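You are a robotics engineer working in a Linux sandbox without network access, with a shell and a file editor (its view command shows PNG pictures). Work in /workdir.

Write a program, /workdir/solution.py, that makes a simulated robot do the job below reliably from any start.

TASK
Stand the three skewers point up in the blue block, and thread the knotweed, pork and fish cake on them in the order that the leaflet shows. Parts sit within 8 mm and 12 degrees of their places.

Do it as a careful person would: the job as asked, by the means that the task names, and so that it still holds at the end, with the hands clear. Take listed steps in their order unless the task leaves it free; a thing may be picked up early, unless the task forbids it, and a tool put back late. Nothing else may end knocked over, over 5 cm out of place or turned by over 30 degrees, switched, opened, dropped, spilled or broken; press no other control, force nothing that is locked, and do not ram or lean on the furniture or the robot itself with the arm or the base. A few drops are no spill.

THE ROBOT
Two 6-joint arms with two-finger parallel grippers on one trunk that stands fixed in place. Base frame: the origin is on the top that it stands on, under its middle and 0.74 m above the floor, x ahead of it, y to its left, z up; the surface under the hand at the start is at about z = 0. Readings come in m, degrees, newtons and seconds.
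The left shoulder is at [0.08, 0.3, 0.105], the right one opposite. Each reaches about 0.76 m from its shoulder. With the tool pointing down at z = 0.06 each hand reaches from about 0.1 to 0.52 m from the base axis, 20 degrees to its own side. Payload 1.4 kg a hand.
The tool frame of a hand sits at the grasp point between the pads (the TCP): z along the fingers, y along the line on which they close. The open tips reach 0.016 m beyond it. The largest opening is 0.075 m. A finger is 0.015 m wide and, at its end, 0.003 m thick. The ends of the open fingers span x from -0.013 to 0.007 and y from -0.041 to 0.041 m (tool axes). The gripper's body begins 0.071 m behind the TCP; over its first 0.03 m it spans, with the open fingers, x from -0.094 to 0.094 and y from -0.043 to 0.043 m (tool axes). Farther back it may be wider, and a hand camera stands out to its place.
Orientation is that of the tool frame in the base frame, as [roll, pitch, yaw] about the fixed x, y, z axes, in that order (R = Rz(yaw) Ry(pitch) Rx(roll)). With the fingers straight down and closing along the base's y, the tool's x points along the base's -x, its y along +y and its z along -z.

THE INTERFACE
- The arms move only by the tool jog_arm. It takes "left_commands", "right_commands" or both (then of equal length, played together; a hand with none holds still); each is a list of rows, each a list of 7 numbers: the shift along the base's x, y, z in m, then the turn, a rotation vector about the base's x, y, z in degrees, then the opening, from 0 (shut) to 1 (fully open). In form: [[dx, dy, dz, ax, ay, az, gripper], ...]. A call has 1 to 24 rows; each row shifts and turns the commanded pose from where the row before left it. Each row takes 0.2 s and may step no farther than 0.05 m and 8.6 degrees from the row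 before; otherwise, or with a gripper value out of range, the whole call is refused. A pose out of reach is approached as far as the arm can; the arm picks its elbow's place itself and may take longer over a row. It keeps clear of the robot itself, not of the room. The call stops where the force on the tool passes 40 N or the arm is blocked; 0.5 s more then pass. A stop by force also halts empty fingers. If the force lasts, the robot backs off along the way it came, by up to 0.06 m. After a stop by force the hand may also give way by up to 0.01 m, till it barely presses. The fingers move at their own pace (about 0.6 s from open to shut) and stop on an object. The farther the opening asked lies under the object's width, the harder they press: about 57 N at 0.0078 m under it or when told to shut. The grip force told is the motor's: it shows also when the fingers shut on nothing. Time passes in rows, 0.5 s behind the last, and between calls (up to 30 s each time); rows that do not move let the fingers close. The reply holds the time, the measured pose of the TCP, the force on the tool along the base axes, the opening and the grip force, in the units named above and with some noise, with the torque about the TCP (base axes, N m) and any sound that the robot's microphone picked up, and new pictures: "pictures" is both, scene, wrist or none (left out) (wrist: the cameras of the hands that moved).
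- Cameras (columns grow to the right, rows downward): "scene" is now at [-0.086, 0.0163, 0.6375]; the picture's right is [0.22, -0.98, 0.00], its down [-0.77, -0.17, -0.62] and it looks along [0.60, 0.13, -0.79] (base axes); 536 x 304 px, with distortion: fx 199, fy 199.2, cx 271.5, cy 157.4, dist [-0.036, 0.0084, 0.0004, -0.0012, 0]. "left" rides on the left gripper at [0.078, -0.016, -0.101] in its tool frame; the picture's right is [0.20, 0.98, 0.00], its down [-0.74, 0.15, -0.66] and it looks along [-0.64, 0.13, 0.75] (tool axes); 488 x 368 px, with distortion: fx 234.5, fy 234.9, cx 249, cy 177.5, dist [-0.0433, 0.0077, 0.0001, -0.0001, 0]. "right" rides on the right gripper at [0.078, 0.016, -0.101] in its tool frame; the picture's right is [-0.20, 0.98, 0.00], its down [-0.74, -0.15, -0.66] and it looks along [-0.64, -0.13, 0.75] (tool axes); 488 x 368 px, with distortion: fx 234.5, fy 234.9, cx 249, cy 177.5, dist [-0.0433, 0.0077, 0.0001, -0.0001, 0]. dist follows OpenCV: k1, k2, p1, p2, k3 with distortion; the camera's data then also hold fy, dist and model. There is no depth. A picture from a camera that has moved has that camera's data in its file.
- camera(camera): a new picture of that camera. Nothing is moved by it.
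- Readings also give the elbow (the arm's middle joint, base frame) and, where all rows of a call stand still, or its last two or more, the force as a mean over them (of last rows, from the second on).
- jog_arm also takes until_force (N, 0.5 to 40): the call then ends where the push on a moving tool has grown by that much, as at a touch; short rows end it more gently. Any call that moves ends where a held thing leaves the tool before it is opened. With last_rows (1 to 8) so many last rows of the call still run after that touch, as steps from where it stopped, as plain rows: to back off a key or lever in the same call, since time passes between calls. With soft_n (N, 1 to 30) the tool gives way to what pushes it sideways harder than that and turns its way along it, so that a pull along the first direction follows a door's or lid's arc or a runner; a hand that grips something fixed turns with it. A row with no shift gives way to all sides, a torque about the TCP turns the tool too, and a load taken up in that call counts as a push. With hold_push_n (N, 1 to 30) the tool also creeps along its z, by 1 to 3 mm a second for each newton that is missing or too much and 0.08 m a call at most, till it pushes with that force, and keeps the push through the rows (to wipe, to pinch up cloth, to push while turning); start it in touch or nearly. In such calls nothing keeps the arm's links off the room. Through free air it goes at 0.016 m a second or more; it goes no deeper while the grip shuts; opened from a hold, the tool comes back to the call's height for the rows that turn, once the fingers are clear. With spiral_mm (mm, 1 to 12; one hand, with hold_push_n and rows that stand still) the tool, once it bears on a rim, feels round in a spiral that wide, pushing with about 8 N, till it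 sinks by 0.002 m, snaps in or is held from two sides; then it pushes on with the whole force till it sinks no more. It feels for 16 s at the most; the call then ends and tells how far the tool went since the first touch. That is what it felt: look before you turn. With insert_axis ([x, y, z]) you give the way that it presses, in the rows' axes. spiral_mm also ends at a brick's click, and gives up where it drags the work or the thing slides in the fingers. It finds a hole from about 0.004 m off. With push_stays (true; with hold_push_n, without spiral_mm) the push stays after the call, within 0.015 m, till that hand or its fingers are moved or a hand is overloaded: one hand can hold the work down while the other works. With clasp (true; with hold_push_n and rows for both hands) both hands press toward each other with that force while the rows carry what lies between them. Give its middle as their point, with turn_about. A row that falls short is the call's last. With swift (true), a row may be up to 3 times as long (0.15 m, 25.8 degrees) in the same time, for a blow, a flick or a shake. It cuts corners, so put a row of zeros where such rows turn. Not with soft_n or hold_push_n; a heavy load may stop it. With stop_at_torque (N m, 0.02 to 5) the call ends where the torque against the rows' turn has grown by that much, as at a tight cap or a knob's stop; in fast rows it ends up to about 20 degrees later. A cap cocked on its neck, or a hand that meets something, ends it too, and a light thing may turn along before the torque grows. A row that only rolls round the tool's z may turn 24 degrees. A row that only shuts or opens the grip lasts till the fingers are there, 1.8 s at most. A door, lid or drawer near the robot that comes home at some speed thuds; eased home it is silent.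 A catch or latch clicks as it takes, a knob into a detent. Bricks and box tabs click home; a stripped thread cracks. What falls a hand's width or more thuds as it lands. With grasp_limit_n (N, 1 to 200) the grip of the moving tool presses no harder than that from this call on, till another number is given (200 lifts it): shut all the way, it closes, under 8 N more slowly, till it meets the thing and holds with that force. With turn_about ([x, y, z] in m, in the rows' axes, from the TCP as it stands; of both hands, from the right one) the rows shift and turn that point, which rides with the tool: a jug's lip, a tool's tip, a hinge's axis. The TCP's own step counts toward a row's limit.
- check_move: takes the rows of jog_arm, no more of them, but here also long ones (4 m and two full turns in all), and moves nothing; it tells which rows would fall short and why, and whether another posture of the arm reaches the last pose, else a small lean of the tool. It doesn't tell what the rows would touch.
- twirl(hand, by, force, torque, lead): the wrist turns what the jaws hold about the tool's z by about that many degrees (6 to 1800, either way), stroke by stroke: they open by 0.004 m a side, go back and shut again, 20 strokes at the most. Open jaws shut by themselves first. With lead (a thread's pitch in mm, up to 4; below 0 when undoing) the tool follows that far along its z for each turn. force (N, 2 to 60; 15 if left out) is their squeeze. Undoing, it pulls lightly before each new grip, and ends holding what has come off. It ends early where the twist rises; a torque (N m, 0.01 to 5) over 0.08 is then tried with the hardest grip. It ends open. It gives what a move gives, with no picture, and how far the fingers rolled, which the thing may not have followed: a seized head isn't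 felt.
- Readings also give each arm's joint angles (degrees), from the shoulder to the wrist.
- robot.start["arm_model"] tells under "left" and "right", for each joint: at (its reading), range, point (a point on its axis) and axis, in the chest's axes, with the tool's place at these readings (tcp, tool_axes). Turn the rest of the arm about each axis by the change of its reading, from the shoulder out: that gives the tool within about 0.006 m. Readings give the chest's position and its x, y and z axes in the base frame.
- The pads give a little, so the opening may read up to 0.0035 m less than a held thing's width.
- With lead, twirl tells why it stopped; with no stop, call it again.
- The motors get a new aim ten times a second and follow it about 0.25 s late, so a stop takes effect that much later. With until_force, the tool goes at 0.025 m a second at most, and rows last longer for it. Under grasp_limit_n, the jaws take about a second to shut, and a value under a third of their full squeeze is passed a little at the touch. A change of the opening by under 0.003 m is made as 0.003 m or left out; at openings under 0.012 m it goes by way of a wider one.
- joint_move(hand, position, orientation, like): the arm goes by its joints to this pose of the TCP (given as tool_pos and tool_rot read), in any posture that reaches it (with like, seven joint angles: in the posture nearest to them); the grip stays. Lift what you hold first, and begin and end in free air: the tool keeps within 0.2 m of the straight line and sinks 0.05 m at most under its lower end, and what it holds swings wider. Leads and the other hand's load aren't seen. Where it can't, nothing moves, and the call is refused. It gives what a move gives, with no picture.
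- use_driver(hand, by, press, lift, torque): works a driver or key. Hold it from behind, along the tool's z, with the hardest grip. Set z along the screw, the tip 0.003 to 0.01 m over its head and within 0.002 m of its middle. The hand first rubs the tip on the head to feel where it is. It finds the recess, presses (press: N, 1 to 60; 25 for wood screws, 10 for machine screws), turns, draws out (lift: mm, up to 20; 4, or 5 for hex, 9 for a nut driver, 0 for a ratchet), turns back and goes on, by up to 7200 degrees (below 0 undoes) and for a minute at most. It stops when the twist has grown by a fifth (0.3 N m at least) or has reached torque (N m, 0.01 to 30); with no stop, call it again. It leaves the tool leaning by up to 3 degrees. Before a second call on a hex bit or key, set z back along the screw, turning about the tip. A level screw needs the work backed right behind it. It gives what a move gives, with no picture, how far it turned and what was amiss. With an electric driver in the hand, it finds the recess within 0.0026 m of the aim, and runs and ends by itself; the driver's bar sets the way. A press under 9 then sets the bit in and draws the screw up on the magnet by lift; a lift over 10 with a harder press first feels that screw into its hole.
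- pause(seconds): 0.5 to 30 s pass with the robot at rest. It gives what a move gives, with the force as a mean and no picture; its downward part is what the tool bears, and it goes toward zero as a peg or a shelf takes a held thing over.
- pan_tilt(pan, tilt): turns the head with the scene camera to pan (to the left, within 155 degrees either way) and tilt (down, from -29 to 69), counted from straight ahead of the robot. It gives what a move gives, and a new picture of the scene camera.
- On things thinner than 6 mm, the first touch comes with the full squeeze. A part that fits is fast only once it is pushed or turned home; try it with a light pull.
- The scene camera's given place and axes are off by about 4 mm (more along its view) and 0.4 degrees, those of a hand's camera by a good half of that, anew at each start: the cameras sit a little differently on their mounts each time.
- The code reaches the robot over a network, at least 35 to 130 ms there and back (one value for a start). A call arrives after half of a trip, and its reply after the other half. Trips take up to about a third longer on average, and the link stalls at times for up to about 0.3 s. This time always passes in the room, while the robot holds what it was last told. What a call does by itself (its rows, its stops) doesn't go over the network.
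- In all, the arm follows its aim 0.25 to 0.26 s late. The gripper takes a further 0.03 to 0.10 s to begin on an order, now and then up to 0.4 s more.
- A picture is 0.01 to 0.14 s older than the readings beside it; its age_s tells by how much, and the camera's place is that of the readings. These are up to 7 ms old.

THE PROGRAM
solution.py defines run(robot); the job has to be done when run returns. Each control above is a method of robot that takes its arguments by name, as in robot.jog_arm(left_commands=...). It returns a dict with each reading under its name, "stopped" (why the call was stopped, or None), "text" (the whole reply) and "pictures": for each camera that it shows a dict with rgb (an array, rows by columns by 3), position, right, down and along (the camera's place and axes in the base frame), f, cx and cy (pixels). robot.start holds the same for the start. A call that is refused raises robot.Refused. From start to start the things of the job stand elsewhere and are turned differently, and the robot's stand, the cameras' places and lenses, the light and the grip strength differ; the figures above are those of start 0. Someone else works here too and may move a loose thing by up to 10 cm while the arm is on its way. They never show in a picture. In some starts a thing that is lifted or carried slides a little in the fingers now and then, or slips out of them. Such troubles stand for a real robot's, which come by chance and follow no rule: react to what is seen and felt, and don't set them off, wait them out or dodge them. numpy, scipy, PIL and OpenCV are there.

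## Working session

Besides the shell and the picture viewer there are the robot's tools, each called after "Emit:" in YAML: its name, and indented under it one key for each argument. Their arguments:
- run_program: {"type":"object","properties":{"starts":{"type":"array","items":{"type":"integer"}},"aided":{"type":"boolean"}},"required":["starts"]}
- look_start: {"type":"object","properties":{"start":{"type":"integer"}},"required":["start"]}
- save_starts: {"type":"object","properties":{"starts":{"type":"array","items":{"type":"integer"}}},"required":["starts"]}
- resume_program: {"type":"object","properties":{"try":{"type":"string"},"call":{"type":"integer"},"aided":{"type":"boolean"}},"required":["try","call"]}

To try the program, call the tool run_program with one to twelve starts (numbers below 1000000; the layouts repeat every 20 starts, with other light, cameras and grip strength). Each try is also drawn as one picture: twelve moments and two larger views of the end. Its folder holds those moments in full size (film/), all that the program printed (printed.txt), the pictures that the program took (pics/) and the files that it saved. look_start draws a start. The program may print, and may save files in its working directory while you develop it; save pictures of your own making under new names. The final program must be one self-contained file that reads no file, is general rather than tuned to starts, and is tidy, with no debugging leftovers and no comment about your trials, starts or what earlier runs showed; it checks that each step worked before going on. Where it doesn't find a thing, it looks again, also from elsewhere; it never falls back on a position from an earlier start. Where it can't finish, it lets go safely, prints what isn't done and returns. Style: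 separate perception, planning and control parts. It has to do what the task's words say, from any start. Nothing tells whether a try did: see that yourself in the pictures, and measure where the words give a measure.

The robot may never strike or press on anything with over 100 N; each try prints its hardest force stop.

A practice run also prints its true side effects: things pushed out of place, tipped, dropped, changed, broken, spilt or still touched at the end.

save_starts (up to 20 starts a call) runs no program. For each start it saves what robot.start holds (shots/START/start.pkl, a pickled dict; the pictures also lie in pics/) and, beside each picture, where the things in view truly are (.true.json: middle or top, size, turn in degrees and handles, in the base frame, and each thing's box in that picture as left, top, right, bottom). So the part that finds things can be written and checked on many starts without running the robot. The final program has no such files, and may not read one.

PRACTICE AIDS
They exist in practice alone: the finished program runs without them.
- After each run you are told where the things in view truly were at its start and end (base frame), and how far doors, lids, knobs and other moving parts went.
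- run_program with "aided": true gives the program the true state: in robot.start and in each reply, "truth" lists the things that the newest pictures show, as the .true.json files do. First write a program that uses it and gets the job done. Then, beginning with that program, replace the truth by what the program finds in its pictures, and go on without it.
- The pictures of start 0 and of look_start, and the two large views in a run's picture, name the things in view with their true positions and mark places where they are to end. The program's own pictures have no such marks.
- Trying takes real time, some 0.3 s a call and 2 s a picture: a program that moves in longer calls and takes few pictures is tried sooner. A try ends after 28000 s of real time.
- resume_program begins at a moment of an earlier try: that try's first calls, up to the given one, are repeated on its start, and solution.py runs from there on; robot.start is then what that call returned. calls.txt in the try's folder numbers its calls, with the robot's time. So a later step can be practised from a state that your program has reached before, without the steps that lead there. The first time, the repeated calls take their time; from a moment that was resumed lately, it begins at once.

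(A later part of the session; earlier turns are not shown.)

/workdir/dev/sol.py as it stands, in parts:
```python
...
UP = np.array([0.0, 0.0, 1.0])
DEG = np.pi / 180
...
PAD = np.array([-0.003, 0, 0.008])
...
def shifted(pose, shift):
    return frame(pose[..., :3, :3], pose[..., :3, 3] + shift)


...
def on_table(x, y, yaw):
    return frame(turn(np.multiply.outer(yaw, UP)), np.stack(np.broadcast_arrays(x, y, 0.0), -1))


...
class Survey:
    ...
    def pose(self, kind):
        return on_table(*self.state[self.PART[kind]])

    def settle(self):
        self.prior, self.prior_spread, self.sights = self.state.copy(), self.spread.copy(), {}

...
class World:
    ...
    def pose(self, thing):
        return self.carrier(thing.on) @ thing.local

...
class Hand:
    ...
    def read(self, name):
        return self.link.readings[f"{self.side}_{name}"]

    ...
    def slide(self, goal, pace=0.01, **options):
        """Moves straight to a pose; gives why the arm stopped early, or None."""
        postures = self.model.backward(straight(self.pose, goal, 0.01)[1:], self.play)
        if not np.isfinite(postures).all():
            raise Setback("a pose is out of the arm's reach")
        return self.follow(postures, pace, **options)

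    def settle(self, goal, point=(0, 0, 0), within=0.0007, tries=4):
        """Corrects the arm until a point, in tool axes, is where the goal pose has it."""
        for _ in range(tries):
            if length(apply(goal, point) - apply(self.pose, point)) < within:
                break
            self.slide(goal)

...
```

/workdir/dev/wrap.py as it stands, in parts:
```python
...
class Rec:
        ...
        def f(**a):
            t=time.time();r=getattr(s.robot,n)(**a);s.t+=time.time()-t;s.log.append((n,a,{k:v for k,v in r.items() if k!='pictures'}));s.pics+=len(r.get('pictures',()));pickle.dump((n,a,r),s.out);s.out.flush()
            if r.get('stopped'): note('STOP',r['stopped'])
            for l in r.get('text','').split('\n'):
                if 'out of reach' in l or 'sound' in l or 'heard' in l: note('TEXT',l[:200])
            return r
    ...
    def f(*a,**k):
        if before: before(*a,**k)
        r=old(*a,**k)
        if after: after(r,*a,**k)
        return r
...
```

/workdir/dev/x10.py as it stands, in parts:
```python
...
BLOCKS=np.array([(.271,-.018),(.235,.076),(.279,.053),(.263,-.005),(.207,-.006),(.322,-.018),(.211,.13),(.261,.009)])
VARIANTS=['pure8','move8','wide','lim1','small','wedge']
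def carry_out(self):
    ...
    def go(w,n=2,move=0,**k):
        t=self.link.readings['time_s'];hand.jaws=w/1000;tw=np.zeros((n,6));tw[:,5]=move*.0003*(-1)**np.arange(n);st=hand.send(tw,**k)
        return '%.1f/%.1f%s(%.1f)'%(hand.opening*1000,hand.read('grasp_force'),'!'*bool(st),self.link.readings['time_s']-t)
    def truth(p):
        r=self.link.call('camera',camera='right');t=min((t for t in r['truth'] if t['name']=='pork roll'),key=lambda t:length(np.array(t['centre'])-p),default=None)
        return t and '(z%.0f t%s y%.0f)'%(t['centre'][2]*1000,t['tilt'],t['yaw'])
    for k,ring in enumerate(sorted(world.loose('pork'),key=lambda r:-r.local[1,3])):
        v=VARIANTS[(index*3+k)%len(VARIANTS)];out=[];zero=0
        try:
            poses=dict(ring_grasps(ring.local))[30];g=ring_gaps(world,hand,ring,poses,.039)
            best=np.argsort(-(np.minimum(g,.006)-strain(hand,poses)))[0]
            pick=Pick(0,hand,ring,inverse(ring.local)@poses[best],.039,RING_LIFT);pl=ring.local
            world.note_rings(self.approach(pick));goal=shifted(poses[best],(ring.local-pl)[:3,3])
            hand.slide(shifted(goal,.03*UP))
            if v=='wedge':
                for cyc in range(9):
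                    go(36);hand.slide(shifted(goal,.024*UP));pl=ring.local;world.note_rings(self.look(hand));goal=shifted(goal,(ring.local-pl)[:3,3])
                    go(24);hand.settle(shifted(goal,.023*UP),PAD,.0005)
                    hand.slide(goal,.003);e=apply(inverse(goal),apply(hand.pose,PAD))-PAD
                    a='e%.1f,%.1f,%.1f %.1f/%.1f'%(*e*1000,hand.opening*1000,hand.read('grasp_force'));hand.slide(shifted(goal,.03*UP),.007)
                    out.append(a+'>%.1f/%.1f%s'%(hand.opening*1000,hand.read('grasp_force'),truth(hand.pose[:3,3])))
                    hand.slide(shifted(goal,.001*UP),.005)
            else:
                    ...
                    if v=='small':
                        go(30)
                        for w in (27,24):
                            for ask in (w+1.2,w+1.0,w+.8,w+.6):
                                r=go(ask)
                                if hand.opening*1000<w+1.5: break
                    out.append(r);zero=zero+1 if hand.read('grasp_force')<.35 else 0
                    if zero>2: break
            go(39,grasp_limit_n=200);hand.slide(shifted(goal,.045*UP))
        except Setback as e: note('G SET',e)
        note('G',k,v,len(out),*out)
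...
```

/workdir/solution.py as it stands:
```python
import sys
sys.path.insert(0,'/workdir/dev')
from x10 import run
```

```bash
cd /workdir; python3 - <<'E'
s=open('dev/x10.py').read()
s=s.replace("VARIANTS=['pure8','move8','wide','lim1','small','wedge']","VARIANTS=[(1,24),(1.5,24),(1,22),(2,24)]")
a=s.index("            if v=='wedge':");b=s.index("            go(39,grasp_limit_n=200);hand.slide")
s=s[:a]+'''            goal0=goal;c=ring.local[:3,3];f=lambda:'>%.1f/%.1f'%(hand.opening*1000,hand.read('grasp_force'))
            for cyc,ang in enumerate((0,12,-10,20,-2,-20,6,-14,16,-6,22,2,-18)):
                goal=on_table(c[0],c[1],ang*DEG)@on_table(-c[0],-c[1],0)@goal0
                hand.slide(goal,.008);hand.settle(goal,PAD,.001,2)
                r=go(v[1],4,grasp_limit_n=v[0]);zero=zero+1 if hand.read('grasp_force')<.35 else 0
                if zero>2: break
                if not zero:
                    hand.slide(shifted(goal,.05*UP),.007);r+=f()
                    hand.slide(shifted(goal,(.03,0,.065)),.025);hand.slide(shifted(goal,.05*UP),.025);r+=f()+str(truth(hand.pose[:3,3]))
                    hand.slide(shifted(goal,.015*UP),.007);hand.slide(shifted(goal,.001*UP),.005)
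                out.append(r);go(37,grasp_limit_n=200)
                out.append('['+go(v[1],4,grasp_limit_n=v[0])+']');go(37,grasp_limit_n=200)
'''+s[b:]
open('dev/x11.py','w').write(s)
E
sed -i 's/x10/x11/' solution.py; cd dev; python3 -c "import x11"
```

```text
(no output)
```

Emit:
run_program:
  starts: [12,14,16,18,9,13,15,3]
  aided: true

```text
start 12: the program ran to its end; ended at 818 s after 514 calls; force stops 0; side effects: none; picture: runs/022_start12/film.png
truly, at the start (base frame, m): blue skewer block middle [0.271, -0.018, 0.02], turned -54.0 degrees; bamboo skewer middle [0.225, 0.162, 0.081], turned -100.0 degrees; bamboo skewer middle [0.275, 0.153, 0.081], turned -100.0 degrees; bamboo skewer middle [0.324, 0.144, 0.081], turned -100.0 degrees; pork roll middle [0.228, -0.198, 0.012], turned -90.0 degrees; knotweed ring middle [0.228, 0.367, 0.013], turned -90.0 degrees; pork roll middle [0.228, -0.25, 0.012], turned -90.0 degrees; knotweed ring middle [0.228, 0.315, 0.013], turned -90.0 degrees; knotweed ring middle [0.228, 0.263, 0.013], turned -90.0 degrees; fish cake ring middle [0.292, -0.198, 0.012], turned -90.0 degrees; knotweed ring middle [0.292, 0.367, 0.013], turned -90.0 degrees; pork roll middle [0.228, -0.302, 0.012], turned -90.0 degrees; fish cake ring middle [0.292, -0.25, 0.012], turned -90.0 degrees; knotweed ring middle [0.292, 0.315, 0.013], turned -90.0 degrees; fish cake ring middle [0.294, -0.315, 0.012], turned -14.0 degrees; knotweed ring middle [0.292, 0.263, 0.013], turned -90.0 degrees
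truly, at the end (base frame, m): blue skewer block middle [0.199, 0.029, 0.02], turned -52.0 degrees; bamboo skewer middle [0.225, 0.162, 0.081], turned -100.0 degrees; bamboo skewer middle [0.275, 0.153, 0.081], turned -100.0 degrees; bamboo skewer middle [0.324, 0.144, 0.081], turned -100.0 degrees; pork roll middle [0.232, -0.193, 0.012], turned -87.0 degrees; knotweed ring middle [0.228, 0.367, 0.013], turned -90.0 degrees; pork roll middle [0.23, -0.248, 0.012], turned -65.0 degrees; knotweed ring middle [0.228, 0.315, 0.013], turned -90.0 degrees; knotweed ring middle [0.228, 0.263, 0.013], turned -90.0 degrees; fish cake ring middle [0.292, -0.198, 0.012], turned -90.0 degrees; knotweed ring middle [0.292, 0.367, 0.013], turned -90.0 degrees; pork roll middle [0.229, -0.305, 0.012], turned -82.0 degrees; fish cake ring middle [0.292, -0.25, 0.012], turned -90.0 degrees; knotweed ring middle [0.292, 0.315, 0.013], turned -90.0 degrees; fish cake ring middle [0.294, -0.315, 0.012], turned -14.0 degrees; knotweed ring middle [0.292, 0.263, 0.013], turned -90.0 degrees
[17] Setback: the block or the holder is not where it was.
[514] Done.
wall 1029 sim 1006 cpu 22 calls 514 pics 60 MB 286

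start 14: the program ran to its end; ended at 484 s after 301 calls; force stops 0; side effects: ks pork2 broken; picture: runs/022_start14/film.png
truly, at the start (base frame, m): blue skewer block middle [0.235, 0.076, 0.02], turned 34.0 degrees; bamboo skewer middle [0.214, 0.212, 0.081], turned -86.0 degrees; bamboo skewer middle [0.264, 0.216, 0.081], turned -86.0 degrees; bamboo skewer middle [0.314, 0.22, 0.081], turned -86.0 degrees; pork roll middle [0.228, -0.148, 0.012], turned -90.0 degrees; pork roll middle [0.228, -0.2, 0.012], turned -90.0 degrees; knotweed ring middle [0.228, 0.365, 0.013], turned -90.0 degrees; knotweed ring middle [0.228, 0.313, 0.013], turned -90.0 degrees; fish cake ring middle [0.292, -0.148, 0.012], turned -90.0 degrees; knotweed ring middle [0.292, 0.417, 0.013], turned -90.0 degrees; pork roll middle [0.228, -0.252, 0.012], turned -90.0 degrees; fish cake ring middle [0.292, -0.2, 0.012], turned -90.0 degrees; knotweed ring middle [0.296, 0.378, 0.01], turned 115.0 degrees; fish cake ring middle [0.292, -0.252, 0.012], turned -90.0 degrees; knotweed ring middle [0.28, 0.311, 0.01], turned 127.0 degrees; skewer holder middle [0.266, 0.216, 0.013], turned -86.0 degrees
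truly, at the end (base frame, m): blue skewer block middle [0.235, 0.076, 0.02], turned 34.0 degrees; bamboo skewer middle [0.214, 0.212, 0.081], turned -86.0 degrees; bamboo skewer middle [0.264, 0.216, 0.081], turned -86.0 degrees; bamboo skewer middle [0.314, 0.22, 0.081], turned -86.0 degrees; pork roll middle [0.226, -0.15, 0.012], turned -91.0 degrees; knotweed ring middle [0.228, 0.417, 0.013], turned -90.0 degrees; pork roll middle [0.231, -0.214, 0.014], turned -79.0 degrees; knotweed ring middle [0.228, 0.365, 0.013], turned -90.0 degrees; knotweed ring middle [0.228, 0.313, 0.013], turned -90.0 degrees; fish cake ring middle [0.29, -0.15, 0.012], turned -89.0 degrees; knotweed ring middle [0.292, 0.417, 0.013], turned -90.0 degrees; pork roll middle [0.227, -0.251, 0.012], turned -86.0 degrees; fish cake ring middle [0.291, -0.202, 0.012], turned -89.0 degrees; knotweed ring middle [0.296, 0.378, 0.01], turned 115.0 degrees; fish cake ring middle [0.291, -0.254, 0.012], turned -89.0 degrees; knotweed ring middle [0.28, 0.311, 0.01], turned 127.0 degrees
[301] Done.
wall 604 sim 587 cpu 16 calls 301 pics 35 MB 236

start 16: the program ran to its end; ended at 813 s after 501 calls; force stops 0; side effects: none; picture: runs/022_start16/film.png
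truly, at the start (base frame, m): blue skewer block middle [0.279, 0.053, 0.02], turned 66.0 degrees; bamboo skewer middle [0.282, 0.201, 0.081], turned -88.0 degrees; bamboo skewer middle [0.332, 0.203, 0.081], turned -88.0 degrees; bamboo skewer middle [0.382, 0.205, 0.081], turned -88.0 degrees; pork roll middle [0.278, -0.148, 0.012], turned -90.0 degrees; pork roll middle [0.278, -0.2, 0.012], turned -90.0 degrees; knotweed ring middle [0.301, 0.364, 0.01], turned -7.0 degrees; knotweed ring middle [0.278, 0.313, 0.013], turned -90.0 degrees; fish cake ring middle [0.342, -0.148, 0.012], turned -90.0 degrees; knotweed ring middle [0.342, 0.417, 0.013], turned -90.0 degrees; pork roll middle [0.278, -0.252, 0.012], turned -90.0 degrees; fish cake ring middle [0.342, -0.2, 0.012], turned -90.0 degrees; knotweed ring middle [0.342, 0.365, 0.013], turned -90.0 degrees; fish cake ring middle [0.342, -0.252, 0.012], turned -90.0 degrees; knotweed ring middle [0.342, 0.313, 0.013], turned -90.0 degrees; skewer holder middle [0.334, 0.203, 0.013], turned -88.0 degrees
truly, at the end (base frame, m): blue skewer block middle [0.279, 0.053, 0.02], turned 66.0 degrees; bamboo skewer middle [0.282, 0.201, 0.081], turned -88.0 degrees; bamboo skewer middle [0.332, 0.203, 0.081], turned -88.0 degrees; bamboo skewer middle [0.382, 0.205, 0.081], turned -88.0 degrees; pork roll middle [0.278, -0.147, 0.012], turned -101.0 degrees; knotweed ring middle [0.278, 0.417, 0.013], turned -90.0 degrees; pork roll middle [0.278, -0.2, 0.012], turned -76.0 degrees; knotweed ring middle [0.301, 0.364, 0.01], turned -7.0 degrees; knotweed ring middle [0.278, 0.313, 0.013], turned -90.0 degrees; fish cake ring middle [0.342, -0.148, 0.012], turned -90.0 degrees; knotweed ring middle [0.342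, 0.417, 0.013], turned -90.0 degrees; pork roll middle [0.282, -0.252, 0.012], turned -79.0 degrees; fish cake ring middle [0.342, -0.2, 0.012], turned -90.0 degrees; knotweed ring middle [0.342, 0.365, 0.013], turned -90.0 degrees; fish cake ring middle [0.342, -0.252, 0.012], turned -90.0 degrees; knotweed ring middle [0.342, 0.313, 0.013], turned -90.0 degrees
[501] Done.
wall 1024 sim 1003 cpu 18 calls 501 pics 54 MB 237

start 18: the program ran to its end; ended at 745 s after 460 calls; force stops 0; side effects: ks pork0 broken; ks pork2 broken; picture: runs/022_start18/film.png
truly, at the start (base frame, m): blue skewer block middle [0.263, -0.005, 0.02], turned -71.0 degrees; bamboo skewer middle [0.26, 0.146, 0.081], turned -83.0 degrees; bamboo skewer middle [0.31, 0.152, 0.081], turned -83.0 degrees; bamboo skewer middle [0.359, 0.157, 0.081], turned -83.0 degrees; pork roll middle [0.278, -0.198, 0.012], turned -90.0 degrees; knotweed ring middle [0.278, 0.367, 0.013], turned -90.0 degrees; pork roll middle [0.278, -0.25, 0.012], turned -90.0 degrees; knotweed ring middle [0.275, 0.3, 0.01], turned 75.0 degrees; knotweed ring middle [0.278, 0.263, 0.013], turned -90.0 degrees; fish cake ring middle [0.342, -0.198, 0.012], turned -90.0 degrees; knotweed ring middle [0.342, 0.367, 0.013], turned -90.0 degrees; pork roll middle [0.278, -0.302, 0.012], turned -90.0 degrees; fish cake ring middle [0.353, -0.251, 0.012], turned -157.0 degrees; knotweed ring middle [0.342, 0.315, 0.013], turned -90.0 degrees; fish cake ring middle [0.342, -0.302, 0.012], turned -90.0 degrees; knotweed ring middle [0.342, 0.263, 0.013], turned -90.0 degrees
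truly, at the end (base frame, m): blue skewer block middle [0.263, -0.005, 0.02], turned -71.0 degrees; bamboo skewer middle [0.26, 0.146, 0.081], turned -83.0 degrees; bamboo skewer middle [0.31, 0.152, 0.081], turned -83.0 degrees; bamboo skewer middle [0.359, 0.157, 0.081], turned -83.0 degrees; pork roll middle [0.28, -0.196, 0.012], turned -116.0 degrees; knotweed ring middle [0.278, 0.367, 0.013], turned -90.0 degrees; pork roll middle [0.281, -0.249, 0.012], turned -90.0 degrees; knotweed ring middle [0.275, 0.3, 0.01], turned 75.0 degrees; knotweed ring middle [0.278, 0.263, 0.013], turned -90.0 degrees; fish cake ring middle [0.342, -0.198, 0.012], turned -90.0 degrees; knotweed ring middle [0.342, 0.367, 0.013], turned -90.0 degrees; pork roll middle [0.281, -0.304, 0.012], turned -75.0 degrees; fish cake ring middle [0.353, -0.251, 0.012], turned -157.0 degrees; knotweed ring middle [0.342, 0.315, 0.013], turned -90.0 degrees; fish cake ring middle [0.342, -0.302, 0.012], turned -90.0 degrees; knotweed ring middle [0.342, 0.263, 0.013], turned -90.0 degrees
[460] Done.
wall 923 sim 902 cpu 18 calls 460 pics 49 MB 237

start 9: the program ran to its end; ended at 638 s after 386 calls; force stops 0; side effects: ks pork1 broken; ks pork2 broken; picture: runs/022_start9/film.png
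truly, at the start (base frame, m): blue skewer block middle [0.207, -0.006, 0.02], turned -137.0 degrees; bamboo skewer middle [0.199, 0.135, 0.081], turned -86.0 degrees; bamboo skewer middle [0.249, 0.139, 0.081], turned -86.0 degrees; bamboo skewer middle [0.299, 0.143, 0.081], turned -86.0 degrees; pork roll middle [0.228, -0.198, 0.012], turned -90.0 degrees; knotweed ring middle [0.228, 0.367, 0.013], turned -90.0 degrees; pork roll middle [0.228, -0.25, 0.012], turned -90.0 degrees; knotweed ring middle [0.228, 0.315, 0.013], turned -90.0 degrees; knotweed ring middle [0.228, 0.263, 0.013], turned -90.0 degrees; fish cake ring middle [0.292, -0.198, 0.012], turned -90.0 degrees; knotweed ring middle [0.292, 0.367, 0.013], turned -90.0 degrees; pork roll middle [0.23, -0.312, 0.012], turned -102.0 degrees; fish cake ring middle [0.276, -0.257, 0.012], turned 17.0 degrees; knotweed ring middle [0.292, 0.315, 0.013], turned -90.0 degrees; fish cake ring middle [0.292, -0.302, 0.012], turned -90.0 degrees; knotweed ring middle [0.27, 0.282, 0.01], turned 144.0 degrees
truly, at the end (base frame, m): blue skewer block middle [0.207, -0.006, 0.02], turned -137.0 degrees; bamboo skewer middle [0.199, 0.135, 0.081], turned -86.0 degrees; bamboo skewer middle [0.249, 0.139, 0.081], turned -86.0 degrees; bamboo skewer middle [0.299, 0.143, 0.081], turned -86.0 degrees; pork roll middle [0.229, -0.197, 0.012], turned -77.0 degrees; knotweed ring middle [0.228, 0.367, 0.013], turned -90.0 degrees; pork roll middle [0.234, -0.25, 0.011], turned -83.0 degrees; knotweed ring middle [0.228, 0.315, 0.013], turned -90.0 degrees; knotweed ring middle [0.228, 0.263, 0.013], turned -90.0 degrees; fish cake ring middle [0.292, -0.198, 0.012], turned -90.0 degrees; knotweed ring middle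 [0.292, 0.367, 0.013], turned -90.0 degrees; pork roll middle [0.233, -0.311, 0.01], turned -64.0 degrees; fish cake ring middle [0.276, -0.257, 0.012], turned 17.0 degrees; knotweed ring middle [0.292, 0.315, 0.013], turned -90.0 degrees; fish cake ring middle [0.292, -0.302, 0.012], turned -90.0 degrees; knotweed ring middle [0.27, 0.282, 0.01], turned 144.0 degrees
[386] Done.
wall 775 sim 756 cpu 16 calls 386 pics 42 MB 237

start 13: the program ran to its end; ended at 530 s after 309 calls; force stops 0; side effects: ks pork0 broken; picture: runs/022_start13/film.png
truly, at the start (base frame, m): blue skewer block middle [0.322, -0.018, 0.02], turned 90.0 degrees; bamboo skewer middle [0.267, 0.151, 0.081], turned -91.0 degrees; bamboo skewer middle [0.317, 0.151, 0.081], turned -91.0 degrees; bamboo skewer middle [0.367, 0.151, 0.081], turned -91.0 degrees; pork roll middle [0.262, -0.208, 0.012], turned -89.0 degrees; knotweed ring middle [0.278, 0.367, 0.013], turned -90.0 degrees; pork roll middle [0.3, -0.253, 0.012], turned -104.0 degrees; knotweed ring middle [0.267, 0.284, 0.01], turned -52.0 degrees; knotweed ring middle [0.307, 0.266, 0.01], turned -128.0 degrees; fish cake ring middle [0.326, -0.206, 0.012], turned -89.0 degrees; knotweed ring middle [0.342, 0.367, 0.013], turned -90.0 degrees; pork roll middle [0.295, -0.319, 0.012], turned -108.0 degrees; fish cake ring middle [0.352, -0.245, 0.012], turned -34.0 degrees; knotweed ring middle [0.342, 0.315, 0.013], turned -90.0 degrees; fish cake ring middle [0.346, -0.315, 0.012], turned -118.0 degrees; knotweed ring middle [0.351, 0.264, 0.01], turned 91.0 degrees
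truly, at the end (base frame, m): blue skewer block middle [0.322, -0.018, 0.02], turned 90.0 degrees; bamboo skewer middle [0.267, 0.151, 0.081], turned -91.0 degrees; bamboo skewer middle [0.317, 0.151, 0.081], turned -91.0 degrees; bamboo skewer middle [0.367, 0.151, 0.081], turned -91.0 degrees; pork roll middle [0.263, -0.207, 0.009], turned -67.0 degrees; knotweed ring middle [0.278, 0.367, 0.013], turned -90.0 degrees; pork roll middle [0.305, -0.245, 0.014], turned -127.0 degrees; knotweed ring middle [0.267, 0.284, 0.01], turned -52.0 degrees; knotweed ring middle [0.307, 0.266, 0.01], turned -128.0 degrees; fish cake ring middle [0.326, -0.206, 0.012], turned -88.0 degrees; knotweed ring middle [0.342, 0.367, 0.013], turned -90.0 degrees; pork roll middle [0.292, -0.321, 0.012], turned -102.0 degrees; fish cake ring middle [0.352, -0.245, 0.012], turned -34.0 degrees; knotweed ring middle [0.342, 0.315, 0.013], turned -90.0 degrees; fish cake ring middle [0.346, -0.316, 0.012], turned -118.0 degrees; knotweed ring middle [0.351, 0.264, 0.01], turned 91.0 degrees
[309] Done.
wall 639 sim 618 cpu 18 calls 309 pics 35 MB 237

start 15: the program ran to its end; ended at 755 s after 457 calls; force stops 0; side effects: ks pork2 broken; picture: runs/022_start15/film.png
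truly, at the start (base frame, m): blue skewer block middle [0.211, 0.13, 0.02], turned 171.0 degrees; bamboo skewer middle [0.202, 0.273, 0.081], turned -92.0 degrees; bamboo skewer middle [0.252, 0.272, 0.081], turned -92.0 degrees; bamboo skewer middle [0.302, 0.27, 0.081], turned -92.0 degrees; pork roll middle [0.228, -0.098, 0.012], turned -90.0 degrees; pork roll middle [0.228, -0.15, 0.012], turned -90.0 degrees; knotweed ring middle [0.228, 0.363, 0.013], turned -90.0 degrees; fish cake ring middle [0.292, -0.098, 0.012], turned -90.0 degrees; knotweed ring middle [0.292, 0.467, 0.013], turned -90.0 degrees; pork roll middle [0.228, -0.202, 0.012], turned -90.0 degrees; fish cake ring middle [0.292, -0.15, 0.012], turned -90.0 degrees; fish cake ring middle [0.292, -0.202, 0.012], turned -90.0 degrees; knotweed ring middle [0.265, 0.359, 0.01], turned -168.0 degrees; skewer holder middle [0.254, 0.272, 0.013], turned -92.0 degrees; knotweed ring tray middle [0.26, 0.415, 0.009], turned -90.0 degrees; skewer leaflet middle [0.5, 0.091, 0.133], turned -90.0 degrees
truly, at the end (base frame, m): blue skewer block middle [0.211, 0.13, 0.02], turned 171.0 degrees; bamboo skewer middle [0.202, 0.273, 0.081], turned -92.0 degrees; bamboo skewer middle [0.252, 0.272, 0.081], turned -92.0 degrees; bamboo skewer middle [0.302, 0.27, 0.081], turned -92.0 degrees; pork roll middle [0.228, -0.095, 0.012], turned -124.0 degrees; knotweed ring middle [0.228, 0.467, 0.013], turned -90.0 degrees; pork roll middle [0.229, -0.151, 0.012], turned -53.0 degrees; knotweed ring middle [0.224, 0.428, 0.01], turned -159.0 degrees; knotweed ring middle [0.228, 0.363, 0.013], turned -90.0 degrees; fish cake ring middle [0.292, -0.098, 0.012], turned -90.0 degrees; knotweed ring middle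 [0.292, 0.467, 0.013], turned -90.0 degrees; pork roll middle [0.228, -0.201, 0.012], turned -116.0 degrees; fish cake ring middle [0.292, -0.15, 0.012], turned -90.0 degrees; knotweed ring middle [0.268, 0.432, 0.01], turned 141.0 degrees; fish cake ring middle [0.292, -0.202, 0.012], turned -90.0 degrees; knotweed ring middle [0.265, 0.359, 0.01], turned -168.0 degrees
[457] Done.
wall 949 sim 928 cpu 17 calls 457 pics 49 MB 237

start 3: the program ran to its end; ended at 710 s after 447 calls; force stops 0; side effects: ks pork0 broken; ks pork1 broken; ks pork2 broken; picture: runs/022_start3/film.png
truly, at the start (base frame, m): blue skewer block middle [0.261, 0.009, 0.02], turned -14.0 degrees; bamboo skewer middle [0.236, 0.212, 0.081], turned -93.0 degrees; bamboo skewer middle [0.286, 0.209, 0.081], turned -93.0 degrees; bamboo skewer middle [0.336, 0.207, 0.081], turned -93.0 degrees; pork roll middle [0.228, -0.148, 0.012], turned -90.0 degrees; pork roll middle [0.228, -0.2, 0.012], turned -90.0 degrees; knotweed ring middle [0.228, 0.365, 0.013], turned -90.0 degrees; knotweed ring middle [0.228, 0.313, 0.013], turned -90.0 degrees; fish cake ring middle [0.292, -0.148, 0.012], turned -90.0 degrees; knotweed ring middle [0.292, 0.417, 0.013], turned -90.0 degrees; pork roll middle [0.228, -0.252, 0.012], turned -90.0 degrees; fish cake ring middle [0.292, -0.2, 0.012], turned -90.0 degrees; knotweed ring middle [0.292, 0.365, 0.013], turned -90.0 degrees; fish cake ring middle [0.267, -0.251, 0.012], turned 89.0 degrees; knotweed ring middle [0.314, 0.313, 0.01], turned 83.0 degrees; skewer holder middle [0.289, 0.209, 0.013], turned -93.0 degrees
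truly, at the end (base frame, m): blue skewer block middle [0.261, 0.009, 0.02], turned -14.0 degrees; bamboo skewer middle [0.236, 0.212, 0.081], turned -93.0 degrees; bamboo skewer middle [0.286, 0.209, 0.081], turned -93.0 degrees; bamboo skewer middle [0.336, 0.207, 0.081], turned -93.0 degrees; pork roll middle [0.23, -0.142, 0.012], turned -48.0 degrees; knotweed ring middle [0.228, 0.417, 0.013], turned -90.0 degrees; pork roll middle [0.23, -0.199, 0.01], turned -72.0 degrees; knotweed ring middle [0.228, 0.365, 0.013], turned -90.0 degrees; knotweed ring middle [0.228, 0.313, 0.013], turned -90.0 degrees; fish cake ring middle [0.292, -0.148, 0.012], turned -90.0 degrees; knotweed ring middle [0.292, 0.417, 0.013], turned -90.0 degrees; pork roll middle [0.231, -0.249, 0.012], turned -77.0 degrees; fish cake ring middle [0.292, -0.2, 0.012], turned -90.0 degrees; knotweed ring middle [0.292, 0.365, 0.013], turned -90.0 degrees; fish cake ring middle [0.267, -0.251, 0.012], turned 89.0 degrees; knotweed ring middle [0.314, 0.313, 0.01], turned 83.0 degrees
[447] Done.
wall 868 sim 848 cpu 17 calls 447 pics 47 MB 237
```

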